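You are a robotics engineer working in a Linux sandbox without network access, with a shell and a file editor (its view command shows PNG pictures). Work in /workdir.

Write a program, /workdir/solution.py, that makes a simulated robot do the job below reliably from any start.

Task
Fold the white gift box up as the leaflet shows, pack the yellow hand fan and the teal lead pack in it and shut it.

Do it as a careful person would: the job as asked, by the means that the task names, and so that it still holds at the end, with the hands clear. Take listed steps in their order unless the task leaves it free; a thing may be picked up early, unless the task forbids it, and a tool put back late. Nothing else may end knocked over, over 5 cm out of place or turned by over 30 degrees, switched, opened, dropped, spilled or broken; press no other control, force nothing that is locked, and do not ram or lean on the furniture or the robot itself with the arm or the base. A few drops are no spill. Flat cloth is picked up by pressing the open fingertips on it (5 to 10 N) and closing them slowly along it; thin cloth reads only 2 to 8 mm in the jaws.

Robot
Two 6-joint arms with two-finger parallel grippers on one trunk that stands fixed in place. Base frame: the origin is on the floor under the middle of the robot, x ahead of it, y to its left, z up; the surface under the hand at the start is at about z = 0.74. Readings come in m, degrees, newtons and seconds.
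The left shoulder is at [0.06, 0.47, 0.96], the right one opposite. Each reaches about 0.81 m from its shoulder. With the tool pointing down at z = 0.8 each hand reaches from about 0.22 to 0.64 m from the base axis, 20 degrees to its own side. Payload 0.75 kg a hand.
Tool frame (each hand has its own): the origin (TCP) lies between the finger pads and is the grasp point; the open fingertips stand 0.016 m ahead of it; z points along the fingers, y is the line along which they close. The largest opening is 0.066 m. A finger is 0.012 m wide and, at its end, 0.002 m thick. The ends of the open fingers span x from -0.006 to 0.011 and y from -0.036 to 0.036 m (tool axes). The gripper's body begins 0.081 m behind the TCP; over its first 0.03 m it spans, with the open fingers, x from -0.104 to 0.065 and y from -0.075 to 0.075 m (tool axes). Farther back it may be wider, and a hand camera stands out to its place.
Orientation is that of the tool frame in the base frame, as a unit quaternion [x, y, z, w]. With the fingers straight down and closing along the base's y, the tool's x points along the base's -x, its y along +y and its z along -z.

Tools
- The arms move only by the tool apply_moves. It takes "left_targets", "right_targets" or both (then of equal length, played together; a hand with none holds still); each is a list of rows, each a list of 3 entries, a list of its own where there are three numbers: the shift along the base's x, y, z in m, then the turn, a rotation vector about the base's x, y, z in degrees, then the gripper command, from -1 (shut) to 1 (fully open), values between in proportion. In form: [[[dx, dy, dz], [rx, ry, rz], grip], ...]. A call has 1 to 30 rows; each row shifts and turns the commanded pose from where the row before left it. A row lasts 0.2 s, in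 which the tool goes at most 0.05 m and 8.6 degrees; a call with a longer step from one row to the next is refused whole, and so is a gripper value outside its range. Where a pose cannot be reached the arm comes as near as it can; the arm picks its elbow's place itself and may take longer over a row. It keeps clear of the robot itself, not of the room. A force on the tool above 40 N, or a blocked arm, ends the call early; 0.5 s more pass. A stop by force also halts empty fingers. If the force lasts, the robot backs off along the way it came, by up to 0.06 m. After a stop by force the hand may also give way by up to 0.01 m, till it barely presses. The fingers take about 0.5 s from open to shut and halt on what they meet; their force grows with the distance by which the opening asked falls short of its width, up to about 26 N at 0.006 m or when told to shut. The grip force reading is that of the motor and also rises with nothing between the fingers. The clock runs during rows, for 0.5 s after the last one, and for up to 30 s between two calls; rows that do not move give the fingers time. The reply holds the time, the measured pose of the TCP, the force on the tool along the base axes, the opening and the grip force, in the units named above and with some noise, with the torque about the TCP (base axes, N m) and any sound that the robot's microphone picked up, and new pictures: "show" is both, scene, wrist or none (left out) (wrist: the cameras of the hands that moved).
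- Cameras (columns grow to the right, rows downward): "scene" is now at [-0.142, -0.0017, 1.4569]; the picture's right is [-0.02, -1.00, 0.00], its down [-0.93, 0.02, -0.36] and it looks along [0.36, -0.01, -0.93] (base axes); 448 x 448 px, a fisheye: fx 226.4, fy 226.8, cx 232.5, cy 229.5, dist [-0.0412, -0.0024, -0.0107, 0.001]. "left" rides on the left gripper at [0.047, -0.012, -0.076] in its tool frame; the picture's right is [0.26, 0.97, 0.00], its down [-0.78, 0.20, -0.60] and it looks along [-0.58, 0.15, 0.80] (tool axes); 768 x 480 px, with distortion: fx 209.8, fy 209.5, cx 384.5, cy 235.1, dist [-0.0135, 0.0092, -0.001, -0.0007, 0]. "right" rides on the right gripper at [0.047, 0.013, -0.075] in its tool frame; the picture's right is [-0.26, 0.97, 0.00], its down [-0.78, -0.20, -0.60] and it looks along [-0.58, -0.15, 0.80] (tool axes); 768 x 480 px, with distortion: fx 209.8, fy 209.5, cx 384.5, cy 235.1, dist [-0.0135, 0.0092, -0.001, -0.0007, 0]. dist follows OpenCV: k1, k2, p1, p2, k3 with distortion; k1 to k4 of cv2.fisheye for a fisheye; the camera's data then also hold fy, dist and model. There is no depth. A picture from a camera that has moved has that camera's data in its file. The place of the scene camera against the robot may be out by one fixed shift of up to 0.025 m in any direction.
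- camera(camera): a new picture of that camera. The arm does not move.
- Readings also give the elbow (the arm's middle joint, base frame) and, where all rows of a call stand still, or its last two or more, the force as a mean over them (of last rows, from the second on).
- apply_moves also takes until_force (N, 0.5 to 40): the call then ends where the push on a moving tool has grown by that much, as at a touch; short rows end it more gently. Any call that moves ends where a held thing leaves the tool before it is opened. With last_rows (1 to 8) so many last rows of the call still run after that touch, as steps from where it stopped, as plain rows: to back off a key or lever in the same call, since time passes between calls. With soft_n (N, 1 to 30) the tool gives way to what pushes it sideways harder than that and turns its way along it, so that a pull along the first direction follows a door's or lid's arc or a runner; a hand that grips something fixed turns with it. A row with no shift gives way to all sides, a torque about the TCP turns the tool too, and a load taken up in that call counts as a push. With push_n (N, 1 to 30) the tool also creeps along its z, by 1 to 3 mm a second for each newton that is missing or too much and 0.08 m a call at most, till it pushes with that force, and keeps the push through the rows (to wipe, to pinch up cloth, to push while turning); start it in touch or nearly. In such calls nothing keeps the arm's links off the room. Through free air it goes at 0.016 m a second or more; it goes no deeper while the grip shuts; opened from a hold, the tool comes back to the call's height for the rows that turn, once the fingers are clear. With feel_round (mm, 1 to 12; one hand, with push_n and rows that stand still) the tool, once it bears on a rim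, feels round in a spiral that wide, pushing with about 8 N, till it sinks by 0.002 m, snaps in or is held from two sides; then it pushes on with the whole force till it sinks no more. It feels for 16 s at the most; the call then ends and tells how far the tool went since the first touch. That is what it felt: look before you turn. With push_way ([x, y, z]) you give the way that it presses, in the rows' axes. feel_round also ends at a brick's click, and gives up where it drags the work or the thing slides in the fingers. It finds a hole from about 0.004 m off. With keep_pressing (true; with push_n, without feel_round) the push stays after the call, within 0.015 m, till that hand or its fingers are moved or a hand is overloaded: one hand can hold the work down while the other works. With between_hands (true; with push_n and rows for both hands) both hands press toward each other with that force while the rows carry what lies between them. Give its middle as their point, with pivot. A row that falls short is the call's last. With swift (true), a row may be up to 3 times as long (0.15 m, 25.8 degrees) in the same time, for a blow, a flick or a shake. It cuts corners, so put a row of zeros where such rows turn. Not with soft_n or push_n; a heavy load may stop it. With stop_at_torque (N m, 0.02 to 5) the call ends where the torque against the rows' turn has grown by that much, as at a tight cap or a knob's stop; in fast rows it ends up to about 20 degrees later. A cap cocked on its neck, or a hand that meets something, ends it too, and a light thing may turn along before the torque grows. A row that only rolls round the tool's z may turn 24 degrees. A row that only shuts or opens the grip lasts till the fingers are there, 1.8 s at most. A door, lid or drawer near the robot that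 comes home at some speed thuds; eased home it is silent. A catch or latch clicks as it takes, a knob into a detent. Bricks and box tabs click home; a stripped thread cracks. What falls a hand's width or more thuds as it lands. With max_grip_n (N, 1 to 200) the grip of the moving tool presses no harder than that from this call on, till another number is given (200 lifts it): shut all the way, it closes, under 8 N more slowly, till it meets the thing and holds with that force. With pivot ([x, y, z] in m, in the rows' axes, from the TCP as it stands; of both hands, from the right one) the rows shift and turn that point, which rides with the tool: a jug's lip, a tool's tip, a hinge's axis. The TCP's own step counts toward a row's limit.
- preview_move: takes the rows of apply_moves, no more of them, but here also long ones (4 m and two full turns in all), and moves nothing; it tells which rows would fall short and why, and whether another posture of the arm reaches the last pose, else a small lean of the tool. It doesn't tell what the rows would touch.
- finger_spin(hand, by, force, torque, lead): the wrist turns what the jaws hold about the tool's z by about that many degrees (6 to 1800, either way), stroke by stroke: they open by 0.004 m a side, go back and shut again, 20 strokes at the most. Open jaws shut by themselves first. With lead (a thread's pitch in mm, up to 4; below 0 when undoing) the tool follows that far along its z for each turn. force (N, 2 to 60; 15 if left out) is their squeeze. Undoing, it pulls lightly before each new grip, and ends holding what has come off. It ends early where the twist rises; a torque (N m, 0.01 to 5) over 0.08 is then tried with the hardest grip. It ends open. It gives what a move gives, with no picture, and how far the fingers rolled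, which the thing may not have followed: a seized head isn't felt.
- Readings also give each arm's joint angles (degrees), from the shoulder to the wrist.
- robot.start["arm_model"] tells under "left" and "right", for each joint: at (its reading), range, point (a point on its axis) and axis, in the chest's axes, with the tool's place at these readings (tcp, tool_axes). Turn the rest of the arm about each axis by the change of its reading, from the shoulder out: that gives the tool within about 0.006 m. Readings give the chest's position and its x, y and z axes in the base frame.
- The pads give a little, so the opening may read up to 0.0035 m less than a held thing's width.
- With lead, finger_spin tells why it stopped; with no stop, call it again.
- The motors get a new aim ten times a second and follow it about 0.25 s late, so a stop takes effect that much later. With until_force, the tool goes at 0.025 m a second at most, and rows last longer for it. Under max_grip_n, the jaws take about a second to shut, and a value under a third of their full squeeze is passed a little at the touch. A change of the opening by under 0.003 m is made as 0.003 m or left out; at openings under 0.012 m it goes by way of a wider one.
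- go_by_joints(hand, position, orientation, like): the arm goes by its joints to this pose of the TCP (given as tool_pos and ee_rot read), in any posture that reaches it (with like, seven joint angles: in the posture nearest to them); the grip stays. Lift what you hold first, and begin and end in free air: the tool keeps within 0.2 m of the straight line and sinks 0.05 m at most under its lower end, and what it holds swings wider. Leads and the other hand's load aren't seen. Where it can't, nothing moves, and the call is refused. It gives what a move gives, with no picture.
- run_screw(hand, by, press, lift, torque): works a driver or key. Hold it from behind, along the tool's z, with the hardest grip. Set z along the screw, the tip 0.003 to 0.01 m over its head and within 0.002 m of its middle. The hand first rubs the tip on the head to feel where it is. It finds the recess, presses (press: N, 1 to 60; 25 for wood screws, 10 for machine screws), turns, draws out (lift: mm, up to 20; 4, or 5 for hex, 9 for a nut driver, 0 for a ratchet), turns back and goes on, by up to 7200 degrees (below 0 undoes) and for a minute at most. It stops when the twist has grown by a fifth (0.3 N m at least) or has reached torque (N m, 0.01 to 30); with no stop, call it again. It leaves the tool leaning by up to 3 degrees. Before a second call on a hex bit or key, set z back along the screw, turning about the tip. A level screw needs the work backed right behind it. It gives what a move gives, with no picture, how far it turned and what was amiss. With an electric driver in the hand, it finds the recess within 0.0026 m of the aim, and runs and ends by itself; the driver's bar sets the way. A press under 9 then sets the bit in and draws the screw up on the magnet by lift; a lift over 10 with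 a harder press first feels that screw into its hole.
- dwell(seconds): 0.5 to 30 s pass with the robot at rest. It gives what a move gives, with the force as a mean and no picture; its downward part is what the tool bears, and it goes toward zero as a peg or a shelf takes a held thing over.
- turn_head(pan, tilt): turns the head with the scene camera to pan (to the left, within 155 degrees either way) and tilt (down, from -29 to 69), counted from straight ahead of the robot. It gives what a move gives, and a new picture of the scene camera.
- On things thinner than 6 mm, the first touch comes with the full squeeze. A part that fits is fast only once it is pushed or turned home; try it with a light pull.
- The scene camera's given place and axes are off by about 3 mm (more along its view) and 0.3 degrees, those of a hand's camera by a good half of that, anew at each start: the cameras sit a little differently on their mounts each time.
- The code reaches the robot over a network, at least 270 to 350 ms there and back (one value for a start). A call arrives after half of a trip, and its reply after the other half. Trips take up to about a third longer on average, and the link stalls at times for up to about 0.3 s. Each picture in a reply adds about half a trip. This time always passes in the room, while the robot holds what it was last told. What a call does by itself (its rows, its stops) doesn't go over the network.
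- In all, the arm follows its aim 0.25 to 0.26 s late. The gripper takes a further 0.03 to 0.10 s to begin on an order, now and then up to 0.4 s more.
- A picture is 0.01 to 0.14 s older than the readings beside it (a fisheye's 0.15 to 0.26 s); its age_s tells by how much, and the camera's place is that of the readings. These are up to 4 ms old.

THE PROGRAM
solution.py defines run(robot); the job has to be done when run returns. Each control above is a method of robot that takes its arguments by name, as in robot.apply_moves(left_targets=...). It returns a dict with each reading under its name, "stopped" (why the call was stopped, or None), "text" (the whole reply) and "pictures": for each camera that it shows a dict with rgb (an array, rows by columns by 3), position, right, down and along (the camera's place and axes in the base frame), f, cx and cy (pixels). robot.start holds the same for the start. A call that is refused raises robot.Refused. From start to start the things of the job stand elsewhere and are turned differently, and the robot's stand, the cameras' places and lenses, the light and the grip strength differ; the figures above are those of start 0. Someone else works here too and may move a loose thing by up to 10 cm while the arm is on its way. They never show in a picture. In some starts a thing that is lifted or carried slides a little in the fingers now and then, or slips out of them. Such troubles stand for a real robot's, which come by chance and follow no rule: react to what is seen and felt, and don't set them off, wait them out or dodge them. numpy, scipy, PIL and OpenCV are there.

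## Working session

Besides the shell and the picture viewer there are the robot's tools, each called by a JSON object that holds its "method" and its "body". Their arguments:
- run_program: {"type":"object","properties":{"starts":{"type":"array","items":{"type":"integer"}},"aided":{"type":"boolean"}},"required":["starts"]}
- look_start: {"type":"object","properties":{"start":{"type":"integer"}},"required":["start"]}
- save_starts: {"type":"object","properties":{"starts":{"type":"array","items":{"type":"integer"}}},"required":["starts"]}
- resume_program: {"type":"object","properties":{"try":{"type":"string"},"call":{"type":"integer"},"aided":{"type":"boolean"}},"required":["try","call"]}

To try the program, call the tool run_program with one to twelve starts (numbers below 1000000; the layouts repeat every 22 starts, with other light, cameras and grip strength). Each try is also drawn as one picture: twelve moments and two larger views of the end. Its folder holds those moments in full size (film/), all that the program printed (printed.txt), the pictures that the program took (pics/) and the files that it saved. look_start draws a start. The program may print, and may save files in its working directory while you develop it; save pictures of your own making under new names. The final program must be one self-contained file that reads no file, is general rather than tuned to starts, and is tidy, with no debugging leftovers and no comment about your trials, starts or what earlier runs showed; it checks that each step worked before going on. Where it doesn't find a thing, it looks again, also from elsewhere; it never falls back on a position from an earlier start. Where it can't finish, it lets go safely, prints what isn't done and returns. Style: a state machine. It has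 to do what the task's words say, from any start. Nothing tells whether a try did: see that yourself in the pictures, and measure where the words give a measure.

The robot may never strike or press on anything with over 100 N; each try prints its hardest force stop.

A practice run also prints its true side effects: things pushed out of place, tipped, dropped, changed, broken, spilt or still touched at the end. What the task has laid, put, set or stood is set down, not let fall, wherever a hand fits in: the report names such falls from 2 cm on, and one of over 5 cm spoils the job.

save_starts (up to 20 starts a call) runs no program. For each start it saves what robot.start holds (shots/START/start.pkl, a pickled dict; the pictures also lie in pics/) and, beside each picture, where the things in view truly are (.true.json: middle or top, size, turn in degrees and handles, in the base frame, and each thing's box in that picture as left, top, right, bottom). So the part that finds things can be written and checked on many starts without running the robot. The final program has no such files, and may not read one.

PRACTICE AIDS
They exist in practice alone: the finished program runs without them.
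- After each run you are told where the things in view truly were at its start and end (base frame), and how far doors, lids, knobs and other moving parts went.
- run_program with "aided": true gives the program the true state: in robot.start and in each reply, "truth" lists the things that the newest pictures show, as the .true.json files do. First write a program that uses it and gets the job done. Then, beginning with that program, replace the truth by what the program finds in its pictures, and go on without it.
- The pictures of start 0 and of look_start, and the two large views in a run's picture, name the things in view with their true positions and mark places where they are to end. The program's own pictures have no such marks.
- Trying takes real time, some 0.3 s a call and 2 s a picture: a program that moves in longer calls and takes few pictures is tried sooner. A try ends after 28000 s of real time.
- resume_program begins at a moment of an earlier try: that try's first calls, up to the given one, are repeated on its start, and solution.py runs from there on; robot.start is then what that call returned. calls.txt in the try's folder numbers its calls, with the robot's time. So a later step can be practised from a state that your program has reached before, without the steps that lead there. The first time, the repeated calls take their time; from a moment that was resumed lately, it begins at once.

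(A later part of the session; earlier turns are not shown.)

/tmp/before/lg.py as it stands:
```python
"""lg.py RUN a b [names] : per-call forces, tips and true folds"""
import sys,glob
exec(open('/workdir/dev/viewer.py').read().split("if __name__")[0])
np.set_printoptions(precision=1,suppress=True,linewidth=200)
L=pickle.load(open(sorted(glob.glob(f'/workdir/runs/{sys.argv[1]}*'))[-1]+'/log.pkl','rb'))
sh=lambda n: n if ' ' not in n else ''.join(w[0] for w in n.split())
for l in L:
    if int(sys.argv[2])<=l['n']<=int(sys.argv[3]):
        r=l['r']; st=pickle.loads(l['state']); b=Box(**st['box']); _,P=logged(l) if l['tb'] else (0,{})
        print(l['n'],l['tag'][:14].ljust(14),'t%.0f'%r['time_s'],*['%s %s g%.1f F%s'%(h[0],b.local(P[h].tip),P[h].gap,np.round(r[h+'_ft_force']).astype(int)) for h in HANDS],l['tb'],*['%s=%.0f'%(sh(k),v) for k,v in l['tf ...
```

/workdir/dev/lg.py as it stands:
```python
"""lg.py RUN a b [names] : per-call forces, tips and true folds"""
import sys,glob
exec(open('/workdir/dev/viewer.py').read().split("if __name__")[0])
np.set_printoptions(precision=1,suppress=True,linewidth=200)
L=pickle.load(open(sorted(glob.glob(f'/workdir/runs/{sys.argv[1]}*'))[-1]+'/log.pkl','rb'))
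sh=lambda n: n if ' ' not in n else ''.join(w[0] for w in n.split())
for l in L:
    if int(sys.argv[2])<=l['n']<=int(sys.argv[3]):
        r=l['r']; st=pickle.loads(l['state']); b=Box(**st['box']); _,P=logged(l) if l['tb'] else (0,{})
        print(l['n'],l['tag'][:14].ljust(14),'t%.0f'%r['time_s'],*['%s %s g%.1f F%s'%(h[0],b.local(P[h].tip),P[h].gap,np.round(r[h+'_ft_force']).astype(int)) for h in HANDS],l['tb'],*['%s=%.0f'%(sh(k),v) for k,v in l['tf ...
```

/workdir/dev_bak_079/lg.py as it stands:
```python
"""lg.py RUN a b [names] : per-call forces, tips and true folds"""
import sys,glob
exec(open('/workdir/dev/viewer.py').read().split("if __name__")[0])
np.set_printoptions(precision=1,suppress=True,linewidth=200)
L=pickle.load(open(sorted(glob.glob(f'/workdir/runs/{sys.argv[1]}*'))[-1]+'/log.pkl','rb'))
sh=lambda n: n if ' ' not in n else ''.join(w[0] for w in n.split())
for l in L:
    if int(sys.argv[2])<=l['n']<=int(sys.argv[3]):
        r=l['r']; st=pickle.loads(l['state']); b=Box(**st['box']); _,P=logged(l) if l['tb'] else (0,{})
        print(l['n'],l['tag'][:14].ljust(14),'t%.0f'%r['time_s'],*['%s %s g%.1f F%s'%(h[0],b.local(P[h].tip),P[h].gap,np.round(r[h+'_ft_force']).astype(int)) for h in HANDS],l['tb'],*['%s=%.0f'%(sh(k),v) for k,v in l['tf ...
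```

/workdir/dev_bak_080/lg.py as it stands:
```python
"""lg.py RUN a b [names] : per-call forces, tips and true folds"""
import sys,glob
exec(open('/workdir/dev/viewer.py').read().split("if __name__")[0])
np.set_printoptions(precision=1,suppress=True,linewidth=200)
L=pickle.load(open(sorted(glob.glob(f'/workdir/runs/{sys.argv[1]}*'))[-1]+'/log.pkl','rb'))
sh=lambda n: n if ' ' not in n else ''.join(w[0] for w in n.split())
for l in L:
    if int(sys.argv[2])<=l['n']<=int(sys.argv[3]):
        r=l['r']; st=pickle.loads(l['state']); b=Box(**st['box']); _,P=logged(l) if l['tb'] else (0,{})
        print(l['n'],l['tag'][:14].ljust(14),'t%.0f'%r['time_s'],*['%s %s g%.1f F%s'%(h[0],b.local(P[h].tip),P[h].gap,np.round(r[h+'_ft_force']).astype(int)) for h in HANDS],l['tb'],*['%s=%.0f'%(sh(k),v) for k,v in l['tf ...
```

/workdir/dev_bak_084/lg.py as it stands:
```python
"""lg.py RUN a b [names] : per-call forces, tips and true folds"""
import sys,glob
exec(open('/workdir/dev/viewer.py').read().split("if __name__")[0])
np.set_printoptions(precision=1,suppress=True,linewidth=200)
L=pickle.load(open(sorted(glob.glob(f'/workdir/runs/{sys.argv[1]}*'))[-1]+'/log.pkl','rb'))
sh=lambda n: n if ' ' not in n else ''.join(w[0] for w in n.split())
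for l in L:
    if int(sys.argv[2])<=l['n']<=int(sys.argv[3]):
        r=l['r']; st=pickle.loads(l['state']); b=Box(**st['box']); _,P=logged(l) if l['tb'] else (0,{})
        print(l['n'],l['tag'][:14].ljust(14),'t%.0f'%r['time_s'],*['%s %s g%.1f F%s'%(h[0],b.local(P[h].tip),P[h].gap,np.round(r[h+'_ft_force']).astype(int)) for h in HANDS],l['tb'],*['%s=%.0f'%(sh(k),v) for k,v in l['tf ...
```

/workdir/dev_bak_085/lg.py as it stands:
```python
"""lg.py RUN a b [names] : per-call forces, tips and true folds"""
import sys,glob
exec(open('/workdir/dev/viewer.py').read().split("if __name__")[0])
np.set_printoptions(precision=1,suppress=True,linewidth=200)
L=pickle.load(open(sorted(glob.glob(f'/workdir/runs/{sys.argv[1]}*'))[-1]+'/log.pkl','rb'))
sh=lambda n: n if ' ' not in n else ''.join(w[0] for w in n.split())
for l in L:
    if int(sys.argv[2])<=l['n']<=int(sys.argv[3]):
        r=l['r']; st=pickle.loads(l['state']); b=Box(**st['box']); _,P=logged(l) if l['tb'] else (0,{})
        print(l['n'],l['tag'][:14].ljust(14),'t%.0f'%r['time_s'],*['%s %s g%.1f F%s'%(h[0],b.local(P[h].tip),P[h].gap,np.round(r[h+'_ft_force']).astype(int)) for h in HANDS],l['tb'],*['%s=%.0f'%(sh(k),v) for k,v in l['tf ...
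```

```bash
cd /workdir; grep -n "" runs/087_start110/dbg.txt | sed -n '/fold the wings/,$p' | cut -c1-220 | head -200
```

```text
224:== fold the wings in 276 t622
225:  insp(204+12978* 206+12980) 279 t624 [380.   3.   2.] err [-1.8 -1.   0.5] lid=-86/-85 lw=85/77 rw=95/88
226:#282 fold_wings l e[-2  1 -1] r e[ 1  3 -1] | back=90 box=(379,6,2.0,0) fan=(382,6,786,91,11) lid=-69 lw=164 pack=(383,60,753,-176,0) rw=156
227:#283 fold_wings l e[-2  0 -1] r e[1 2 0] | box=(375,4,0.0,0) fan=(378,4,786,89,11) lw=167 pack=(380,59,753,-178,0)
228:#284 fold_wings l e[ 0  1 -1] r e[1 0 2] | box=(375,5,0.0,2) fan=(376,5,788,90,12) lid=-40 pack=(380,60,755,-178,2)
229:#285 unclamp_wi<fold_wings l e[-2 -2  1] | lw=95
230:  look(360) 287 t644 [376.   3.   0.] err [-2.5 -2.5  0.6] lid=-34/-40 lw=90/95 rw=160/156
231:== swing the lid over 287 t644
232:#288 swing_lid l e[-3 -3 -1] | 
233:#289 settle<swing_lid l e[-2 -3  0] | 
234:#290 swing_lid l e[ 1  1 -2] w1.1 | flap=2
235:#291 unclamp_wi<swing_lid r e[ 1 -1  2] | lid=-38 rw=91
236:#292 hold_rim<swing_lid r e[-4  1 -3] | box=(375,5,-1.0,0) pack=(380,59,754,-178,0)
237:#293 settle<hold_rim r e[-3  1 -2] | fan=(377,4,786,89,11)
238:#294 hold_rim<swing_lid r e[-4  4 -4] | 
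239:#295 swing_lid l e[-1  0 -2] w1.3 | flap=14 lid=-12
240:#296 swing_lid l e[-1  0 -1] w1.3 | flap=40 lid=11 pack=(382,59,754,-178,0)
241:#297 swing_lid l e[0 1 0] w1.1 | box=(377,4,-1.0,1) flap=66 lid=25
242:#298 swing_lid l e[-1  1  0] w1.1 | fan=(379,3,787,88,12) flap=89 lid=34
243:#299 swing_lid l e[-1  1 -2] w1.1 | flap=64 lid=27
244:#300 swing_lid l e[ 0  0 -3] w1.1 | flap=49 lid=20
245:#301 swing_lid l e[-1 -1  1] | flap=45 lid=12
246:== tuck the flap in 301 t679
247:  look(449) 304 t679 [379.   4.  -2.] err [-1.4 -0.9 -0.1] lid=11/12 flap=48/45 lw=90/95 rw=90/91
248:#305 tuck_flap l e[-2  1 -5] | 
249:#306 settle<tuck_flap l e[-1  1  1] | 
250:#307 tuck_flap l e[ 1 -2  2] | 
251:#308 tuck_flap l e[-1 -1  2] | lid=14
252:#309 tuck_flap l e[-1 -1  2] | flap=47 lid=24
253:#310 tuck_flap l e[1 0 0] | flap=55 lid=34
254:#311 tuck_flap l e[ 1  1 -1] | flap=73 lid=39
255:#312 tuck_flap l e[ 7  5 -2] | box=(395,5,-3.0,0) fan=(396,4,786,86,11) flap=76 lid=48 pack=(402,59,753,179,0)
256:#313 tuck_flap l e[ 8  4 -4] | back=88 box=(396,5,-3.0,4) fan=(400,4,789,85,12) flap=79 lid=56 pack=(404,59,756,179,4)
257:  . roof 123 124
258:#314 tuck_flap l e[ 0  0 -1] | 
259:  . roof 123 125
260:#315 lower_roof<tuck_flap l e[1 0 1] | fan=(402,4,790,85,12) flap=73 lid=60
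261:  . roof 126 125
262:#316 lower_roof<tuck_flap l e[ 1 -1  2] | box=(404,5,-2.0,0) fan=(403,3,786,87,11) flap=70 pack=(408,59,753,-179,0)
263:  . roof 130 124
264:#317 lower_roof<tuck_flap l e[2 0 1] | lid=63
265:  . roof 135 125
266:#318 lower_roof<tuck_flap l e[2 0 0] | lid=67
267:  . roof 140 126
268:#319 lower_roof<tuck_flap l e[2 0 1] | flap=67 lid=70
269:  . roof 144 126
270:#320 lower_roof<tuck_flap l e[4 0 0] | fan=(405,3,786,87,11) lid=74 pack=(410,59,753,-180,0)
271:  . roof 148 129
272:#321 tuck_flap r e[ 1 -1  0] | flap=64
273:  . roof 149 128
274:#322 tuck_flap l e[-5  0 -2] | back=91 flap=44
275:== press the lid shut 322 t712
276:#323 press_lid l e[-4  0 -4] | lid=78
277:#324 press_lid l e[-4  2 -6] | lid=86
278:#325 press_lid l e[-3  2 -3] | flap=46 lid=88
279:#326 press_lid l e[-3  4 -4] | box=(406,5,-2.0,0)
280:#328 press_lid l e[ 0  1 -1] | lid=52
281:#329 travel<press_lid | lid=38
282:  insp(308+7546 320+7948 313+7987*) 331 t730 [408.   6.  -2.] err [-2.6 -1.   0.7] lid=39/38 flap=44/45 lw=91/95 rw=89/91
283:>> Trouble in "press the lid shut": the lid has sprung open.
284:#334 back_off<take_stock l e[0 0 0] r e[ 0 -2  1] | 
285:#335 back_off<take_stock l e[-1  0 -5] r e[-3 -3 -1] | 
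286:  insp(481+10088 482+10086* 463+9645) 339 t740 [409.   5.  -2.] err [-1.8 -1.2  0.6] lid=40/38 flap=49/45 lw=92/95 rw=89/91
287:== return to the lid 339 t740
288:#344 hold_rim<return_to_ r e[-3  0 -1] | 
289:#345 hold_rim<return_to_ r e[-2  0 -2] | 
290:== tuck the flap in 345 t764
291:  look(393) 348 t764 [407.   5.  -2.] err [-2.4 -1.4  0.7] lid=40/38 flap=49/45 lw=92/95 rw=89/91
292:#349 tuck_flap l e[ 1 -1  1] | 
293:#350 tuck_flap l e[0 0 0] | lid=40
294:#351 tuck_flap l e[0 1 0] | 
295:#352 tuck_flap l e[-1  0 -1] | flap=49 lid=44
296:#353 tuck_flap l e[ 0  2 -3] | flap=51 lid=50
297:#354 tuck_flap l e[ 2  4 -4] | back=88 flap=59 lid=58 rt=91
298:#355 tuck_flap l e[ 3  5 -4] | back=85 flap=81 lid=63
299:#356 tuck_flap l e[ 6  5 -3] | box=(408,5,-3.0,0) fan=(407,3,786,85,11) flap=98 lid=61 pack=(414,58,753,179,0)
300:  . roof 138 122
301:#357 tuck_flap l e[0 0 0] | 
302:  . roof 138 122
303:#358 lower_roof<tuck_flap l e[-2  0  1] | flap=96 lid=64
304:  . roof 143 120
305:#359 lower_roof<tuck_flap l e[-2  0  4] | flap=93 lid=68
306:  . roof 146 121
307:  !! 360 stopped in row 6 (left hand): the held thing left the tool; the commanded pose is now the measured one []
308:>> Trouble in "tuck the flap in": stopped in row 6 (left hand): the held thing left the tool; the commanded pose is now the measured one.
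309:#365 back_off<take_stock l e[-1  0  1] r e[0 0 2] | back=90 box=(423,3,-3.0,0) fan=(421,1,786,85,11) flap=63 lid=64 pack=(427,57,753,180,0)
310:#366 back_off<take_stock l e[ 0  0 -1] r e[ 1 -3  0] | flap=57 lid=38
311:  insp(543+11864 550+11884* 547+11901) 370 t806 [424.   3.  -2.] err [-1.9 -0.7  1.3] lid=38/38 flap=69/57 lw=94/95 rw=90/91
312:== return to the lid 370 t806
313:#374 hold_rim<return_to_ r e[ 0  1 -2] | 
314:#375 hold_rim<return_to_ r e[-3  1 -2] | 
315:== tuck the flap in 375 t830
316:  look(404) 378 t830 [423.   3.  -2.] err [-2.2 -0.8  0.4] lid=38/38 flap=69/57 lw=94/95 rw=90/91
317:#379 tuck_flap l e[ 0 -2  3] | fan=(419,1,786,86,11) pack=(425,57,753,-180,0)
318:#380 settle<tuck_flap l e[ 0 -1  2] | 
319:#381 tuck_flap l e[0 0 2] | flap=63 lid=40
320:#382 tuck_flap l e[0 0 1] | flap=60
321:#383 tuck_flap l e[1 0 2] | 
322:#384 tuck_flap l e[2 1 2] | lid=42
323:#385 tuck_flap l e[ 4  2 -1] | flap=79 lid=45
324:#386 tuck_flap l e[ 5  6 -2] | back=87 flap=92 lid=54
325:#387 tuck_flap l e[ 9  6 -2] | back=85 flap=113
326:  . roof 133 126
327:#388 tuck_flap l e[0 0 0] | 
328:  . roof 133 126
329:#389 lower_roof<tuck_flap l e[-2  0  2] | 
330:  . roof 137 122
331:#390 lower_roof<tuck_flap l e[-1  0  1] | lid=59
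332:  . roof 142 124
333:#391 lower_roof<tuck_flap l e[0 0 2] | lid=63
334:  . roof 145 124
335:#392 lower_roof<tuck_flap l e[1 1 0] | lid=69
336:  . roof 151 127
337:#393 tuck_flap r e[-4 -9  2] | back=89 box=(407,-33,-5.0,13) fan=(418,-35,803,80,16) flap=100 lid=77 pack=(419,20,767,176,13) rt=87
338:  . roof 147 110
339:#394 tuck_flap l e[-4  1  0] | box=(404,-38,-5.0,17) fan=(433,-44,798,87,20) flap=93 lid=87 pack=(416,14,769,176,17)
340:== press the lid shut 394 t859
341:#395 press_lid l e[-2  1  0] | back=91 fan=(432,-44,798,87,18) flap=88 lid=92
342:#396 press_lid l e[-2 -1  9] | box=(408,-42,-2.0,11) fan=(433,-45,799,91,12) pack=(417,11,766,179,11) rt=83
343:#397 press_lid l e[-3 -2  8] | back=89 box=(419,-48,0.0,8) fan=(436,-46,802,95,3) flap=86 pack=(423,7,762,-178,8) rt=69 rw=101
344:#398 press_lid l e[-3 -1  7] | 
345:#400 press_lid l e[0 1 0] | rw=104
346:#401 travel<press_lid | box=(431,-34,55.0,90) fan=(401,-70,768,157,89) flap=90 lid=89 lt=87 lw=89 pack=(336,-10,788,64,121) rt=72 rw=113
347:  insp(51+-1240 94+5000 121+5696*) 403 t877 [411. -63.  56.] err [-22.9 -29.5   1.2] lid=41/89 flap=61/90 lw=94/89 rw=90/113
348:>> Trouble in "press the lid shut": the lid has sprung open.
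349:#406 back_off<take_stock l e[0 1 0] r e[0 0 1] | ri=84
350:#407 back_off<take_stock l e[ 1  1 -1] r e[ 0 -1  0] | 
351:  insp(250+9271 246+9336 254+9502*) 411 t887 [405. -72.  55.] err [-29.5 -38.8   0.8] lid=39/89 flap=114/90 lw=94/89 rw=96/113
352:== return to the lid 411 t887
353:#413 settle<travel l e[ 1 -1  7] | 
354:>> Trouble in "return to the lid": a pose is out of reach.
355:#419 back_off<take_stock l e[0 0 1] r e[0 0 2] | 
356:#420 back_off<take_stock l e[-1  2 -3] r e[ 0 -3 -2] | 
357:  insp(270+10040 265+10033*) 424 t911 [406. -70.  56.] err [-27.9 -36.7   1.1] lid=42/89 flap=114/90 lw=94/89 rw=96/113
358:== return to the lid 424 t911
359:>> Trouble in "return to the lid": a pose is out of reach.
360:#430 back_off<take_stock l e[0 0 0] r e[-1  0  0] | 
361:#431 back_off<take_stock l e[ 0  2 -1] r e[-2 -1 -1] | 
362:  insp(259+9830 257+9851*) 435 t932 [408. -69.  56.] err [-25.9 -35.3   1.3] lid=44/89 flap=116/90 lw=94/89 rw=93/113
363:== return to the lid 435 t932
364:>> Trouble in "return to the lid": a pose is out of reach.
365:#441 back_off<take_stock l e[ 0 -1  0] r e[ 0  0 -1] | 
366:#442 back_off<take_stock l e[ 1  1 -3] r e[-3 -2 -2] | 
367:  insp(259+9806 266+9817*) 446 t952 [408. -68.  56.] err [-26.1 -34.8   1.7] lid=44/89 flap=116/90 lw=94/89 rw=84/113
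368:== return to the lid 446 t952
369:>> Trouble in "return to the lid": a pose is out of reach.
370:#453 back_off l e[0 0 0] r e[ 1 -1 -1] | 
371:#454 back_off l e[-1  0 -2] r e[ 0 -2 -3] | 
372:>> Not done: return to the lid, fold the wings in, swing the lid over, tuck the flap in, press the lid shut.
```

```bash
cd /workdir; python3 dev/lg.py 087_start110 290 322 lid flap rt ri; python3 dev/lg.py 087_start110 343 360 lid flap rt; python3 dev/lg.py 087_start110 373 401 lid flap rt rw
```

```text
290 swing_lid      t651 l [136.1  95.6 190.9] g1.1 F[-9  5  4] r [ 81.6 -87.8 129.5] g10.6 F[ 4  0 -5] (375, 5, -1.0, 2) lid=-40 rt=88 ri=92 flap=2
291 unclamp_wi<swi t654 l [135.7  94.6 190.3] g1.1 F[-6  3  2] r [  73.5 -159.5  136.3] g49.8 F[ 7  3 -6] (375, 5, -1.0, 1) lid=-38 rt=88 ri=92 flap=1
292 hold_rim<swing t660 l [136.   94.5 189.8] g1.1 F[-5  2  2] r [ -45.1 -112.9   87. ] g0.0 F[-4 -3  5] (375, 5, -1.0, 0) lid=-38 rt=88 ri=92 flap=1
293 settle<hold_ri t662 l [136.3  94.4 189.4] g1.1 F[-4  2  2] r [ -45.4 -113.5   87.1] g0.0 F[-4 -2  4] (375, 5, -1.0, 0) lid=-37 rt=88 ri=92 flap=1
294 hold_rim<swing t664 l [136.3  94.4 189.4] g1.1 F[-3  2  2] r [ -45.8 -115.9   75.4] g0.0 F[-3 -2 19] (375, 4, -1.0, 0) lid=-37 rt=88 ri=92 flap=1
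295 swing_lid      t666 l [ 76.8  94.4 212.8] g1.3 F[ 8 -3 -7] r [ -45.6 -115.6   75.9] g0.0 F[-3 -2 19] (376, 4, -1.0, 0) lid=-12 rt=88 ri=92 flap=14
296 swing_lid      t669 l [ 12.5  94.5 200.8] g1.3 F[ 7 -2 -8] r [ -45.8 -115.4   76. ] g0.0 F[-3 -3 20] (376, 4, -1.0, 0) lid=11 rt=88 ri=92 flap=40
297 swing_lid      t671 l [-16.5  95.1 173.1] g1.1 F[1 1 3] r [ -45.4 -116.    75.6] g0.0 F[-2 -3 21] (377, 4, -1.0, 1) lid=25 rt=88 ri=92 flap=66
298 swing_lid      t673 l [-24.2  95.7 149. ] g1.1 F[2 3 4] r [ -45.4 -116.    75.6] g0.0 F[-3 -2 19] (377, 4, -1.0, 0) lid=34 rt=88 ri=92 flap=89
299 swing_lid      t675 l [-18.4  95.7 171. ] g1.1 F[-3  2 -5] r [ -46.  -115.5   75.6] g0.0 F[-2 -1 19] (377, 4, -1.0, 0) lid=27 rt=88 ri=92 flap=64
300 swing_lid      t677 l [ -4.2  95.4 188.4] g1.1 F[-3  2 -7] r [ -45.4 -115.2   75.9] g0.0 F[-1 -3 19] (377, 4, -1.0, 0) lid=20 rt=88 ri=92 flap=49
301 swing_lid      t679 l [  0.8 138.8 196.5] g50.3 F[ 7 -3 -6] r [ -45.4 -115.2   75.9] g0.0 F[-1 -2 19] (377, 4, -1.0, 0) lid=12 rt=88 ri=92 flap=45
302 look<look      t679 l [  0.8 138.8 196.5] g50.3 F[ 7 -3 -6] r [ -45.4 -115.2   75.9] g0.0 F[-1 -2 19] (377, 4, -1.0, 0) lid=12 rt=88 ri=92 flap=45
303 look<look      t679 l [  0.8 138.8 196.5] g50.3 F[ 7 -3 -6] r [ -45.4 -115.2   75.9] g0.0 F[-1 -2 19] (377, 4, -1.0, 0) lid=12 rt=88 ri=92 flap=45
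304 look<look      t679 l [ -6.4 138.1 196.5] g50.3 F[ 7 -3 -6] r [ -45.  -117.2   75.9] g0.0 F[-1 -2 19] (377, 4, -1.0, 0) lid=12 rt=88 ri=92 flap=45
305 tuck_flap      t684 l [ 22.8 -21.  219.4] g65.9 F[-9 10 -4] r [ -44.9 -117.3   75.6] g0.0 F[ 0 -1 18] (377, 4, -1.0, 0) lid=12 rt=88 ri=92 flap=45
306 settle<tuck_fl t686 l [ 23.5 -22.2 224.8] g65.9 F[-1  0 -4] r [ -44.9 -117.3   75.6] g0.0 F[-2  0 18] (377, 4, -1.0, 0) lid=12 rt=88 ri=92 flap=45
307 tuck_flap      t687 l [ 25.1 -23.7 208.1] g65.9 F[ 2 -2  4] r [ -44.9 -117.3   75.6] g0.0 F[-1 -1 18] (377, 4, -1.0, 0) lid=12 rt=88 ri=92 flap=46
308 tuck_flap      t688 l [ 21.3 -23.9 207.4] g65.9 F[ 10 -10   0] r [ -44.9 -117.3   75.6] g0.0 F[ 0 -2 15] (377, 4, -1.0, 0) lid=14 rt=88 ri=92 flap=45
309 tuck_flap      t690 l [  1.4 -23.3 190.2] g65.9 F[ 10 -11   1] r [ -48.3 -121.6   60.4] g0.0 F[2 0 2] (377, 4, -1.0, 0) lid=24 rt=88 ri=92 flap=47
310 tuck_flap      t692 l [-11.5 -22.7 167. ] g65.9 F[  9 -10   1] r [ -48.9 -121.1   60.4] g0.0 F[1 0 2] (377, 4, -1.0, 0) lid=34 rt=88 ri=92 flap=55
311 tuck_flap      t694 l [-11.6 -21.6 147.6] g65.9 F[-2 -1  4] r [ -49.4 -121.4   60.1] g0.0 F[1 0 2] (377, 4, -1.0, 0) lid=39 rt=88 ri=92 flap=73
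312 tuck_flap      t696 l [ -0.7 -17.2 132.5] g65.9 F[-5  5  4] r [ -49.8 -121.5   60. ] g0.0 F[0 0 2] (395, 5, -3.0, 0) lid=48 rt=88 ri=92 flap=76
313 tuck_flap      t700 l [  0.2 -17.7 130.7] g41.6 F[-3  1  2] r [ -50.5 -121.9   59. ] g0.0 F[2 0 3] (396, 5, -3.0, 4) lid=56 rt=88 ri=92 flap=79
314 tuck_flap      t700 l [  1.  -17.6 129.2] g41.6 F[-7  6  3] r [ -50.5 -121.9   59. ] g0.0 F[0 0 2] (396, 5, -3.0, 4) lid=57 rt=88 ri=92 flap=79
315 lower_roof<tuc t702 l [ -2.5 -17.6 127.1] g41.6 F[ 6 -9  0] r [ -50.4 -122.1   58.7] g0.0 F[0 1 2] (397, 5, -3.0, 4) lid=60 rt=88 ri=92 flap=73
316 lower_roof<tuc t703 l [ -6.3 -18.4 123.6] g41.4 F[  6 -10   0] r [ -50.4 -122.1   58.7] g0.0 F[0 0 2] (404, 5, -2.0, 0) lid=59 rt=88 ri=92 flap=70
317 lower_roof<tuc t704 l [ -9.9 -18.1 117.2] g41.4 F[  5 -10  -1] r [ -50.7 -122.2   58. ] g0.0 F[0 0 2] (404, 5, -2.0, 0) lid=63 rt=88 ri=92 flap=69
318 lower_roof<tuc t705 l [-11.9 -17.4 111.1] g41.4 F[ 5 -8 -1] r [ -50.7 -122.2   58. ] g0.0 F[-1  1  2] (404, 5, -2.0, 0) lid=67 rt=88 ri=92 flap=69
319 lower_roof<tuc t706 l [-14.8 -17.1 106.7] g41.4 F[ 3 -9 -2] r [ -50.7 -122.2   58. ] g0.0 F[0 0 2] (404, 5, -2.0, 0) lid=70 rt=88 ri=92 flap=67
320 lower_roof<tuc t708 l [-14.8 -17.4 101.2] g41.4 F[-1 -2  4] r [ -50.7 -122.2   58. ] g0.0 F[0 0 3] (405, 5, -2.0, 0) lid=74 rt=88 ri=92 flap=66
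321 tuck_flap      t710 l [-16.1 -17.6  99.7] g41.3 F[-1 -1  4] r [ -40.4 -153.1  109.6] g0.0 F[ 5  2 -6] (405, 5, -2.0, 0) lid=74 rt=88 ri=92 flap=64
322 tuck_flap      t712 l [-52.9 -22.1  99.8] g65.9 F[-1  2 -5] r [ -39.9 -154.2  109.9] g0.0 F[ 5  2 -7] (405, 5, -2.0, 0) lid=74 rt=88 ri=92 flap=44
343 travel<lid_is_ t755 l [  5.5 199.3 196.1] g65.9 F[10 -5  1] r [  14.2 -203.7  192.8] g65.9 F[-1 -1  1] (407, 6, -2.0, 0) lid=38 rt=88 flap=45
344 hold_rim<retur t762 l [  5.3 199.9 196.7] g65.9 F[ 6 -4  0] r [ -44.6 -112.8   88.4] g0.0 F[-4 -4  4] (407, 6, -2.0, 0) lid=38 rt=88 flap=45
345 hold_rim<retur t764 l [  4.9 200.2 196.2] g65.9 F[ 5 -4  0] r [ -43.4 -112.1   77.7] g0.0 F[ 1  1 19] (406, 6, -2.0, 0) lid=38 rt=90 flap=45
346 look<look      t764 l [  4.9 200.2 196.2] g65.9 F[ 5 -4  0] r [ -43.4 -112.1   77.7] g0.0 F[ 1  1 19] (406, 6, -2.0, 0) lid=38 rt=90 flap=45
347 look<look      t764 l [  4.9 200.2 196.2] g65.9 F[ 5 -4  0] r [ -43.4 -112.1   77.7] g0.0 F[ 1  1 19] (406, 6, -2.0, 0) lid=38 rt=90 flap=45
348 look<look      t764 l [  6.9 200.4 196.2] g65.9 F[ 5 -4  0] r [ -42.  -111.7   77.7] g0.0 F[ 1  1 19] (406, 6, -2.0, 0) lid=38 rt=90 flap=45
349 tuck_flap      t769 l [-27.9 -22.8 179.1] g65.9 F[ 2 -2  3] r [ -42.1 -111.5   77.8] g0.0 F[ 2  0 18] (406, 6, -2.0, 0) lid=38 rt=90 flap=45
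350 tuck_flap      t771 l [-28.7 -21.9 160.6] g65.9 F[ 2 -2  3] r [ -42.4 -111.5   77.7] g0.0 F[ 1  2 18] (406, 6, -2.0, 0) lid=40 rt=90 flap=47
351 tuck_flap      t772 l [-29.3 -21.2 159.3] g65.9 F[ 6 -8 -2] r [ -42.3 -111.6   77.4] g0.0 F[ 1  0 19] (406, 6, -2.0, 0) lid=41 rt=90 flap=46
352 tuck_flap      t773 l [-30.7 -21.6 151.1] g65.9 F[ 1 -2  4] r [ -42.3 -111.6   77.4] g0.0 F[ 1  0 19] (406, 6, -2.0, 0) lid=44 rt=90 flap=49
353 tuck_flap      t775 l [-29.7 -20.1 139.9] g65.9 F[ 1 -3  4] r [ -42.3 -111.6   77.4] g0.0 F[ 0  0 19] (406, 6, -2.0, 0) lid=50 rt=90 flap=51
354 tuck_flap      t776 l [-21.9 -17.8 125.4] g65.9 F[-8  8  3] r [ -42.6 -111.7   77.2] g0.0 F[ 1  1 18] (406, 6, -2.0, 0) lid=58 rt=91 flap=59
355 tuck_flap      t778 l [-12.3 -17.  114.1] g65.9 F[-11   6   2] r [ -42.6 -111.7   77.2] g0.0 F[ 2  1 18] (406, 6, -2.0, 0) lid=63 rt=91 flap=81
356 tuck_flap      t785 l [ -9.5 -17.2 114.3] g46.3 F[-7  6  6] r [ -42.  -111.5   77.3] g0.0 F[ 1  1 17] (408, 5, -3.0, 0) lid=61 rt=91 flap=98
357 tuck_flap      t786 l [-10.  -17.4 114.1] g46.3 F[-7  7  4] r [ -42.  -111.5   77.3] g0.0 F[ 1  1 18] (409, 5, -3.0, 0) lid=62 rt=91 flap=98
358 lower_roof<tuc t788 l [-14.1 -16.8 111. ] g44.5 F[ 5 -7  0] r [ -42.  -111.5   77.3] g0.0 F[ 2  0 19] (409, 5, -3.0, 0) lid=64 rt=91 flap=96
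359 lower_roof<tuc t789 l [-16.4 -16.8 108.4] g42.8 F[ 3 -6  1] r [ -42.  -111.5   77.3] g0.0 F[ 2  1 18] (409, 4, -4.0, 0) lid=68 rt=91 flap=93
360 tuck_flap      t792 l [-16.9 -16.7 107.8] g42.0 F[-3  2 -1] r [ -39.8 -138.1  101.7] g0.0 F[ 0  0 -1] (412, 4, -4.0, 1) lid=67 rt=90 flap=93
373 travel<lid_is_ t820 l [  3.8 199.8 196.1] g65.9 F[ 9 -6  1] r [   0.8 -199.2  201.3] g65.9 F[ 2  1 -2] (423, 3, -3.0, 0) rw=91 lid=38 rt=90 flap=57
374 hold_rim<retur t827 l [  2.9 200.3 196.1] g65.9 F[ 6 -4  1] r [ -42.1 -113.5   87.6] g0.0 F[-6 -3  6] (423, 3, -3.0, 0) rw=91 lid=38 rt=90 flap=57
375 hold_rim<retur t830 l [  3.3 200.2 197. ] g65.9 F[ 6 -4  0] r [ -44.8 -113.    77.4] g0.0 F[ 0  0 19] (422, 3, -2.0, 0) rw=91 lid=38 rt=90 flap=57
376 look<look      t830 l [  3.3 200.2 197. ] g65.9 F[ 6 -4  0] r [ -44.8 -113.    77.4] g0.0 F[ 0  0 19] (422, 3, -2.0, 0) rw=91 lid=38 rt=90 flap=57
377 look<look      t830 l [  3.3 200.2 197. ] g65.9 F[ 6 -4  0] r [ -44.8 -113.    77.4] g0.0 F[ 0  0 19] (422, 3, -2.0, 0) rw=91 lid=38 rt=90 flap=57
378 look<look      t830 l [  4.7 200.3 197. ] g65.9 F[ 6 -4  0] r [ -43.5 -112.8   77.4] g0.0 F[ 0  0 19] (422, 3, -2.0, 0) rw=91 lid=38 rt=90 flap=57
379 tuck_flap      t835 l [-22.7 -23.5 170. ] g65.9 F[ 2 -3  4] r [ -44.1 -112.8   77. ] g0.0 F[ 2  0 18] (422, 3, -2.0, 0) rw=91 lid=38 rt=90 flap=57
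380 settle<tuck_fl t836 l [-23.  -23.1 168.3] g65.9 F[ 1 -1  2] r [ -44.1 -112.8   77. ] g0.0 F[ 0  0 19] (422, 3, -2.0, 0) rw=91 lid=38 rt=90 flap=57
381 tuck_flap      t838 l [-23.6 -22.4 150.7] g65.9 F[ 1 -2  4] r [ -44.4 -112.8   76.8] g0.0 F[ 0  0 18] (422, 3, -2.0, 0) rw=91 lid=40 rt=90 flap=63
382 tuck_flap      t839 l [-24.4 -22.1 150.4] g65.9 F[ 8 -9 -1] r [ -44.4 -112.8   76.8] g0.0 F[ 2  0 19] (422, 3, -2.0, 0) rw=91 lid=41 rt=90 flap=60
383 tuck_flap      t840 l [-24.5 -21.5 149.6] g65.9 F[  9 -11  -1] r [ -44.3 -112.9   76.5] g0.0 F[ 0  0 18] (422, 3, -2.0, 0) rw=91 lid=41 rt=90 flap=60
384 tuck_flap      t841 l [-25.2 -21.4 148.4] g65.9 F[ 10 -11  -1] r [ -44.3 -112.9   76.5] g0.0 F[ 1 -1 18] (422, 3, -2.0, 0) rw=91 lid=42 rt=90 flap=60
385 tuck_flap      t843 l [-19.  -19.3 131.6] g65.9 F[-4  3  3] r [ -43.5 -112.5   77.7] g0.0 F[ 1  0 18] (422, 3, -2.0, 0) rw=91 lid=45 rt=90 flap=79
386 tuck_flap      t845 l [ -9.4 -16.3 120. ] g65.9 F[-12   8   2] r [ -43.5 -112.5   77.7] g0.0 F[ 0  0 18] (422, 3, -2.0, 0) rw=91 lid=54 rt=90 flap=92
387 tuck_flap      t849 l [ -5.5 -16.5 120.8] g42.8 F[-8  7  2] r [ -43.8 -112.6   77.5] g0.0 F[ 1  0 18] (422, 3, -2.0, 0) rw=91 lid=53 rt=90 flap=113
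388 tuck_flap      t850 l [ -5.  -16.1 119.6] g42.8 F[-4  3  4] r [ -43.8 -112.6   77.5] g0.0 F[ 1  0 19] (422, 3, -2.0, 0) rw=91 lid=53 rt=90 flap=113
389 lower_roof<tuc t851 l [-10.7 -16.2 117.1] g42.4 F[  8 -10  -1] r [ -43.8 -112.6   77.5] g0.0 F[ 1  0 19] (422, 3, -2.0, 0) rw=91 lid=55 rt=90 flap=112
390 lower_roof<tuc t852 l [-12.9 -16.  110.7] g42.4 F[  7 -10  -1] r [ -43.8 -112.6   77.5] g0.0 F[ 1  0 19] (422, 3, -2.0, 0) rw=91 lid=59 rt=90 flap=113
391 lower_roof<tuc t853 l [-14.4 -16.1 107.2] g42.6 F[  6 -10  -1] r [ -43.7 -112.7   77.2] g0.0 F[ 2  0 19] (422, 3, -2.0, 0) rw=91 lid=63 rt=90 flap=113
392 lower_roof<tuc t854 l [-15.9 -16.   99.2] g42.6 F[  4 -10  -1] r [ -43.7 -112.7   77.2] g0.0 F[ 2  1 19] (422, 3, -2.0, 0) rw=91 lid=69 rt=90 flap=113
393 tuck_flap      t857 l [-23.8 -27.  108.8] g42.1 F[  0 -16  -1] r [ -45.2 -143.3  111.3] g0.0 F[  8  18 -10] (407, -33, -5.0, 13) rw=91 lid=77 rt=87 flap=100
394 tuck_flap      t859 l [-52.1 -21.9 101.3] g65.9 F[-6  8  1] r [ -41.7 -151.8  110.4] g0.0 F[ 4  2 -8] (404, -38, -5.0, 17) rw=91 lid=87 rt=86 flap=93
395 press_lid      t860 l [-58.  -20.8  96.4] g65.9 F[-4  7  3] r [ -42.9 -151.4  110.2] g0.0 F[ 4  2 -8] (404, -39, -5.0, 16) rw=91 lid=92 rt=86 flap=88
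396 press_lid      t862 l [-60.8 -22.8  94.7] g65.0 F[-10  11  12] r [ -40.6 -153.8  109.8] g0.0 F[  5   0 -10] (408, -42, -2.0, 11) rw=91 lid=92 rt=83 flap=88
397 press_lid      t863 l [-62.3 -23.5  88. ] g64.7 F[-8  8 15] r [ -39.9 -154.4  109.5] g0.0 F[  6  -1 -12] (419, -48, 0.0, 8) rw=101 lid=93 rt=69 flap=86
398 press_lid      t865 l [-62.2 -22.8  86.5] g65.0 F[-6  2 20] r [ -40.4 -154.7  109.2] g0.0 F[  5   0 -10] (419, -48, 0.0, 8) rw=101 lid=93 rt=68 flap=86
399 press_lid      t869 l [-62.1 -22.1  86.2] g65.0 F[-6  2 19] r [ -40.5 -154.9  108.6] g0.0 F[  4   0 -11] (420, -47, 0.0, 8) rw=103 lid=93 rt=68 flap=86
400 press_lid      t871 l [-59.  -20.7 139.5] g65.9 F[ 0 -1 -4] r [ -40.7 -154.   110.6] g0.0 F[ 2  1 -5] (420, -47, 0.0, 8) rw=104 lid=93 rt=69 flap=87
401 travel<press_l t877 l [  1.8 199.7 195.2] g65.9 F[ 9 -6 -1] r [  17.4 -201.6  196.8] g65.9 F[-1  0 -6] (431, -34, 55.0, 90) rw=113 lid=89 rt=72 flap=90
```

```bash
cd /workdir; cat dev/p4_move.py dev/p5_hands.py
```

```text
# ---------------------------------------------------------------- moving

class Trouble(Exception):
    """A step did not go as it should."""


class Pose:
    """Middle of the fingertips, tool axes, opening of the jaws, and the force that the tips are to exert."""

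    def __init__(self, tip, axes, gap=0.0, force=(0, 0, 0)):
        self.tip, self.axes, self.gap, self.force = np.array(tip, float), axes, gap, np.array(force, float)

    def but(self, by=(0, 0, 0), **changes):
        pose = Pose(**{**vars(self), **changes})
        pose.tip = pose.tip + by
        return pose

    def turned(self, centre, vector):
        R = to_matrix(vector)
        return Pose(centre + R @ (self.tip - centre), R @ self.axes, self.gap, R @ self.force)

    def toward(self, goal, share):
        turn = to_matrix(to_vector(goal.axes @ self.axes.T) * share)
        return Pose(self.tip + (goal.tip - self.tip) * share, turn @ self.axes,
                    self.gap + (goal.gap - self.gap) * share, self.force + (goal.force - self.force) * share)

    def shift_to(self, goal):
        return np.linalg.norm(goal.tip - self.tip)

    def turn_to(self, goal):
        return np.linalg.norm(to_vector(goal.axes @ self.axes.T))

    def rows_to(self, goal, step, turn):
        return max(self.shift_to(goal) / step, self.turn_to(goal) / turn, np.linalg.norm(goal.force - self.force) / 4)

    def joints(self, hand, near=None):
        return inverse(hand, self.tip - self.axes @ TIP, self.axes, near)


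def levers(hand, q):
    """Torque about each joint (N m) for each newton at the fingertips."""
    elbow, wrist, R, axes = chain(hand, q)
    tip = wrist + R @ (TIP + [0, 0, WRIST])
    return np.cross(axes, tip - np.array([shoulder(hand)] * 2 + [elbow] + [wrist] * 3)) / 1000


class Arms:
    """Moves the fingertips to true poses, allowing for the soft joints and the errors of their readings."""

    STIFFNESS = np.radians([43, 265, 227, 10, 37, 10])      # of the joints, in N m a degree

    def __init__(self, robot):
        self.robot, self.reply, self.sight = robot, robot.start, Sight()
        self.aim = {hand: self.read_pose(hand) for hand in HANDS}
        self.goal = {hand: self.pose(hand) for hand in HANDS}
        self.lean = {hand: np.zeros(6) for hand in HANDS}
        self.trim = {hand: np.zeros(6) for hand in HANDS}
        self.clicks = 0

    def call(self, control, **arguments):
        try:
            reply = getattr(self.robot, control)(**arguments)
        except self.robot.Refused as refusal:
            raise Trouble(f'{control} was refused: {refusal}') from refusal
        self.reply = {**self.reply, 'pictures': {}, **reply}
        self.clicks += sum(line.count('click') for line in reply['text'].splitlines() if line.startswith('heard'))
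        return self.reply

    def read_pose(self, hand):
        position, orientation = self.reply[hand + '_tool_pos'], self.reply[hand + '_ee_rot']
        return np.array(position) * 1000, Rotation.from_quat(orientation).as_matrix()

    def offsets(self, hand):
        return self.sight.error[hand][:6]

    def joints(self, hand):
        q = joint_readings(self.reply, hand)
        exact = inverse(hand, *self.read_pose(hand), q)
        return (q if exact is None or np.abs(exact - q).max() > 2 else exact) + self.offsets(hand)

    def gap(self, hand):
        return self.reply[hand + '_width'] * 1000

    def pose(self, hand):
        p, R = forward(hand, self.joints(hand))
        return Pose(p + R @ TIP, R, self.gap(hand))

    def stance(self, hand):
        """Where a hand has got to, with the opening that it was told."""
        return self.pose(hand).but(gap=self.goal[hand].gap)

    def solve(self, hand, pose, near):
        """The joint angles for a pose that are next to `near`, with the wrist's spin kept off its stop."""
        q = pose.joints(hand, near)
        if q is None:
            raise Trouble(f'the {hand} hand cannot reach {pose.tip.round()}')
        q[5] = np.clip(near[5] + wrap(q[5] - near[5]), *(self.offsets(hand)[5] + np.array([-1, 1]) * SPIN_LIMIT))
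        return q

    def goal_joints(self, hand):
        return self.solve(hand, self.goal[hand], self.joints(hand))

    def jump(self, hand, pose):
        """Goes to a pose by the joints, which also puts the robot's aim and ours in step again."""
        q = self.solve(hand, pose, self.joints(hand))
        p, R = self._aim(hand, pose, q)
        self.call('go_by_joints', hand=hand, position=(p / 1000).tolist(),
                  orientation=Rotation.from_matrix(R).as_quat().tolist(),
                  like=np.insert(q - self.offsets(hand), 2, 0).tolist())
        self.aim[hand], self.goal[hand] = (p, R), pose

    def _aim(self, hand, pose, q):
        aim = motor_aim(hand, q - self.offsets(hand), self.lean[hand]) + self.trim[hand]
        return forward(hand, aim + levers(hand, q) @ pose.force / self.STIFFNESS)

    def _row(self, hand, pose, q):
        """The row that takes the aim on to pose, and the joints there."""
        after = self.solve(hand, pose, q)
        self.lean[hand] = np.clip(self.lean[hand] + (after - q) / 0.04, -1, 1)
        p, R = self._aim(hand, pose, after)
        shift, turn = p - self.aim[hand][0], to_vector(R @ self.aim[hand][1].T)
        if np.linalg.norm(shift) + np.linalg.norm(turn) < 1e-6:
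            shift, turn = np.zeros(3), np.zeros(3)
        share = min(1, 49 / (np.linalg.norm(shift) + 1e-9), 8.5 / (np.linalg.norm(turn) + 1e-9))
        self.aim[hand] = (self.aim[hand][0] + shift * share, to_matrix(turn * share) @ self.aim[hand][1])
        grip = float(np.clip(pose.gap / 33 - 1, -1, 1))
        return [(shift * share / 1000).tolist(), (turn * share).tolist(), grip], after

    def _steps(self, paths, step, turn):
        """The poses of each hand from row to row."""
        paths = {hand: [self.goal[hand]] + (path if isinstance(path, list) else [path]) for hand, path in paths.items()}
        steps = []
        for i in range(1, max(map(len, paths.values()))):
            legs = {hand: (path[min(i, len(path)) - 1], path[min(i, len(path) - 1)]) for hand, path in paths.items()}
            count = 1 + int(max(a.rows_to(b, step, turn) for a, b in legs.values()) - 1e-6)
            steps += [{hand: a.toward(b, k / count) for hand, (a, b) in legs.items()} for k in range(1, count + 1)]
        return steps

    def move(self, paths, step=30, turn=7, rest=0, show='none', sliding=False, **options):
        """Takes each hand in paths through its poses, by at most step mm and turn degrees in 0.2 s.

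        One jolt on the way is borne with. With sliding, card may also slip out of the jaws."""
        steps, jolts = self._steps(paths, step, turn), 0
        if any(pose.joints(hand) is None for poses in steps for hand, pose in poses.items()):
            raise Trouble('a pose is out of reach')
        steps += steps[-1:] * rest
        while steps:
            targets = {}
            for hand in paths:
                q, targets[hand + '_targets'] = self.goal_joints(hand), []
                for poses in steps[:30]:
                    row, q = self._row(hand, poses[hand], q)
                    targets[hand + '_targets'].append(row)
                    self.goal[hand] = poses[hand]
            self.call('apply_moves', show=show if len(steps) <= 30 else 'none', **targets, **options)
            why = self.reply['stopped'] or ('a pose is out of reach' if 'out of reach' in self.reply['text'] else '')
            if not why:
                steps = steps[30:]
                continue
            self.recover(paths)
            jolts += 'force' in why
            row = re.search(r'row (\d+)', why)
            if not row or not (sliding if 'left the tool' in why else 'force' in why and jolts < 2):
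                raise Trouble(why)
            steps = steps[min(int(row.group(1)), len(steps) - 1):]

    def recover(self, moved):
        """After a stop, which makes both arms go slack: those that moved stay put, the other resumes its goal."""
        goals = {**self.goal, **{hand: self.stance(hand) for hand in moved}}
        for hand in sorted(HANDS, key=lambda hand: hand in moved):
            try:
                self.jump(hand, goals[hand])
            except Trouble:
                self.aim[hand], self.goal[hand] = self.read_pose(hand), self.stance(hand)

    def shortfall(self, hand):
        return self.goal_joints(hand) - self.joints(hand)

    def settle(self, *hands):
        """In free air: nudges joints that friction has caught off their goal, and learns what they still lack."""
        caught = [hand for hand in hands if self.pose(hand).shift_to(self.goal[hand]) > 3]
        for hand in caught:
            short = self.shortfall(hand)
            self.lean[hand] = np.where(np.abs(short) > 0.12, np.sign(short), self.lean[hand])
        if caught:
            self.move({hand: self.goal[hand] for hand in caught}, rest=2)
        for hand in hands:
            self.trim[hand] = self.trim[hand] + 0.7 * np.clip(self.shortfall(hand), -0.5, 0.5)

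    def view(self, camera):
        if camera not in self.reply['pictures']:
            self.call('camera', camera=camera)
        view = View(camera, self.reply)
        view.locate(self.sight.error[camera])
        return view



# ---------------------------------------------------------------- working at the box
# Places and directions are given in the box's frame for the left hand, and mirrored for the right.

X, Y = np.array([1.0, 0.0, 0.0]), np.array([0.0, 1.0, 0.0])
OPEN = 66.0
CAMERAS = ('scene',) + HANDS


def lean(inward=0, ahead=0):
    """The way the fingers point: down, but turned toward the other hand and toward the lid."""
    return rot_x(-inward) @ rot_y(-ahead) @ -UP


def arc(hinge, out, angle, radius):
    """The point at that radius on a panel that lay along `out` and has been folded up by angle."""
    return hinge + (out * cos(angle) + UP * sin(angle)) * radius


def lookout(hand, x, y, height, spin=45, inward=0, ahead=0):
    """A pose in the base frame from which a hand's camera looks at the table."""
    s = SIDE[hand]
    return Pose([x, y, TABLE + height], rot_x(-s * inward) @ rot_y(-ahead) @ rot_z(-s * spin) @ tool_axes(-UP, Y), OPEN)


def stretched(hand, pose):
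    q = pose.joints(hand)
    return q is None or q[2] < 34 or q[1] > 66


def within_reach(hand, pose, least=0, about=None):
    """The pose with the hand leaning back toward the shoulder as far as the arm needs, freely or about one axis."""
    axis = unit(np.cross(UP, shoulder(hand) - pose.tip))
    axis = axis if about is None else about * np.sign(about @ axis)
    poses = [pose.but(axes=to_matrix(axis * angle) @ pose.axes) for angle in range(least, 36)]
    return next((near for near in poses if not stretched(hand, near)), poses[-1])


class Hands(Arms):
    """Poses, small moves and looks at the box."""

    def __init__(self, robot):
        super().__init__(robot)
        self.box = None         # the box as it was last seen or felt
        self.plan = None        # the box as the step in hand is to leave it
        self.latched = set()    # folds that no longer move

    @property
    def headroom(self):
        return 175.0 if self.box and self.box.folds['back'] > 45 else 120.0

    def mirror(self, hand):
        return self.box.axes * [1, SIDE[hand], 1]

    def local(self, hand, point):
        return self.box.local(point) * [1, SIDE[hand], 1]

    def at(self, hand, point, along=-UP, closing=Y, gap=0, finger=0, force=(0, 0, 0), frame=None):
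        """A pose with the point between the fingertips, or at the one on the side `finger` (1 or -1) of closing."""
        R, origin = frame or (self.box.axes, self.box.point(0, 0, 0))
        M = R * [1, SIDE[hand], 1]
        axes = tool_axes(M @ along, M @ closing * SIDE[hand])
        tip = origin + M @ point - axes[:, 1] * SIDE[hand] * finger * gap / 2
        return Pose(tip, axes, gap, self.mirror(hand) @ force)

    def overhead(self, hand, pose):
        """The pose raised over everything on the table, and drawn in as far as the arm needs."""
        pose = pose.but(tip=[*pose.tip[:2], max(pose.tip[2], TABLE + self.headroom)], force=(0, 0, 0))
        nearer = (pose.but(unit(shoulder(hand) - pose.tip) * [mm, mm, 0]) for mm in range(0, 300, 8))
        return next((near for near in nearer if not stretched(hand, near)), pose)

    def travel(self, goals):
        """Takes each hand up, across by its joints, and down to its goal."""
        paths = {}
        for hand, goal in goals.items():
            ends = [self.overhead(hand, pose) for pose in (self.goal[hand], goal)]
            a, b = (pose.joints(hand) for pose in ends)
            if a is None or b is None:
                raise Trouble('a pose is out of reach')
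            across = [forward(hand, q) for q in np.linspace(a, b, 5)[1:]]
            paths[hand] = [ends[0], *(self.overhead(hand, Pose(p + R @ TIP, R, goal.gap)) for p, R in across), goal]
        self.move(paths, step=45, turn=8.3)
        self.settle(*goals)

    def go_aside(self, *hands):
        """Takes hands out of each other's way, to where their cameras see the box."""
        def aside(hand):
            x, y, _ = self.box.place
            frame = np.eye(3), np.array([x, y if y * SIDE[hand] > 0 else 0, TABLE])
            return self.at(hand, [10, 200, self.headroom + 20], lean(10), Y - 0.15 * X, OPEN, frame=frame)

        self.travel({hand: aside(hand) for hand in hands})

    def hold(self, hand, pose, brace=(0, 0, 0)):
        """Presses the box on the table with the shut fingertips; brace is a side force against the other hand's."""
        self.travel({hand: pose.but(8 * UP)})
        self.move({hand: [pose, pose.but(force=-13 * UP), pose.but(force=self.mirror(hand) @ brace - 13 * UP)]}, step=4)

    def pin(self, hand, pose, brace=(0, 0, 0)):
        """Holds the box down, and has the other hand's camera make sure that it is still where it was."""
        place = self.box.place.copy()
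        self.hold(hand, pose, brace)
        self.inspect([OTHER[hand]])
        if np.linalg.norm(self.box.place - place) > 15:
            raise Trouble('the box has moved')

    def let_go(self, hand):
        """Lifts a hand that holds the box down and takes it aside."""
        pose = self.stance(hand)
        self.move({hand: [pose, pose.but(15 * UP), self.overhead(hand, pose)]})
        self.go_aside(hand)

    def pinches(self, hand):
        return 0.4 < self.gap(hand) < 5

    def check_pinch(self, hand, what):
        if not self.pinches(hand):
            raise Trouble(f'the {what} is not in the {hand} jaws')

    def scoop(self, hand, hinge, out, length, tilt=8, depth=24, firm=1.0):
        """Lifts a flat panel by its edge with the pad of one open finger, and pinches it upright.

        Gives a maker of poses for that finger on the panel's arc. A try that slips leaves the edge a
        little raised, which gives the next one a better purchase."""
        def finger(angle, radius, push=0, down=0, gap=OPEN, tilt=tilt):
            force = -arc(0, out, angle, push * firm) - down * UP
            pose = self.at(hand, arc(centre, out, angle, radius), -arc(0, out, 90 - tilt, 1), out, gap, 1, force)
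            return within_reach(hand, pose, about=pose.axes[:, 1])

        for _ in range(5):
            centre = np.array([*hinge, 0.0])
            self.travel({hand: finger(0, length + 3.5).but(8 * UP)})
            landing = [finger(0, length + 3.5), finger(0, length + 3.5, down=2.5), finger(0, length, 4, 2)]
            self.move({hand: landing}, step=4, rest=2)
            pose = self.pose(hand)
            touch = self.local(hand, pose.tip + pose.axes[:, 1] * SIDE[hand] * OPEN / 2) - centre
            centre = centre + touch @ UP * UP + np.clip(touch @ out - length, -2, 2) * out
            lifting = [finger(angle, length, 3) for angle in (0, 3, 15, 27, 39, 51, 63)]
            self.move({hand: [finger(0, length, 3.5, 1), *lifting]})
            closing = [finger(72, length - 4), finger(80, length - 24), finger(83, length - depth, gap=26)]
            self.move({hand: closing}, step=10, rest=1)
            self.move({hand: finger(87, length - depth, gap=0, tilt=3)}, step=10, rest=3)
            if self.pinches(hand):
                return finger
            firm = min(firm + 0.05, 1)
        raise Trouble(f'the {hand} hand could not lift a panel off the table')

    def fit(self, views, box, place_doubt=(20, 20, 8), folds=None):
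        """Fits a box's place and these folds, or else all that stand loose, to the edges in the pictures."""
        folds = folds or {name: 9 for name, angle in box.folds.items() if abs(angle) > 5 and name not in self.latched}
        return self.sight.fit(views, box, (25, 15, 8, 4, 3), place_doubt, folds)

    def look(self, cameras, **doubts):
        """Brings the box up to date where it can have changed only a little."""
        if self.fit([self.view(camera) for camera in cameras], self.box, **doubts) < 30:
            raise Trouble('the box does not look as it should')

    def inspect(self, cameras, folds=(), trust=250):
        """Finds the box anew: as planned, unless a wide search over its place and these folds beats that by trust."""
        views = [self.view(camera) for camera in cameras]
        outlines = Outlines(views)
        rivals = [self.plan.but()] + [outlines.search(box, folds) for box in dict.fromkeys((self.plan, self.box))]
        merits = [self.fit(views, box) + outlines.score(box) for box in rivals]
        merits[0] += trust
        self.box = self.plan = rivals[int(np.argmax(merits))]

    def verify(self, cameras, *folds):
        """Makes sure that these folds have come out as planned."""
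        plan = self.plan
        self.inspect(cameras, folds)
        for name in folds:
            seen, planned = self.box.folds[name], plan.folds[name]
            if abs(seen - planned) > 22:
                raise Trouble(f'the {name} fold stands at {seen:.0f} degrees, not {planned:.0f}')

    def confirm(self, *folds):
        """Takes both hands aside, and verifies the box from there."""
        self.go_aside(*HANDS)
        self.verify(HANDS, *folds)
```

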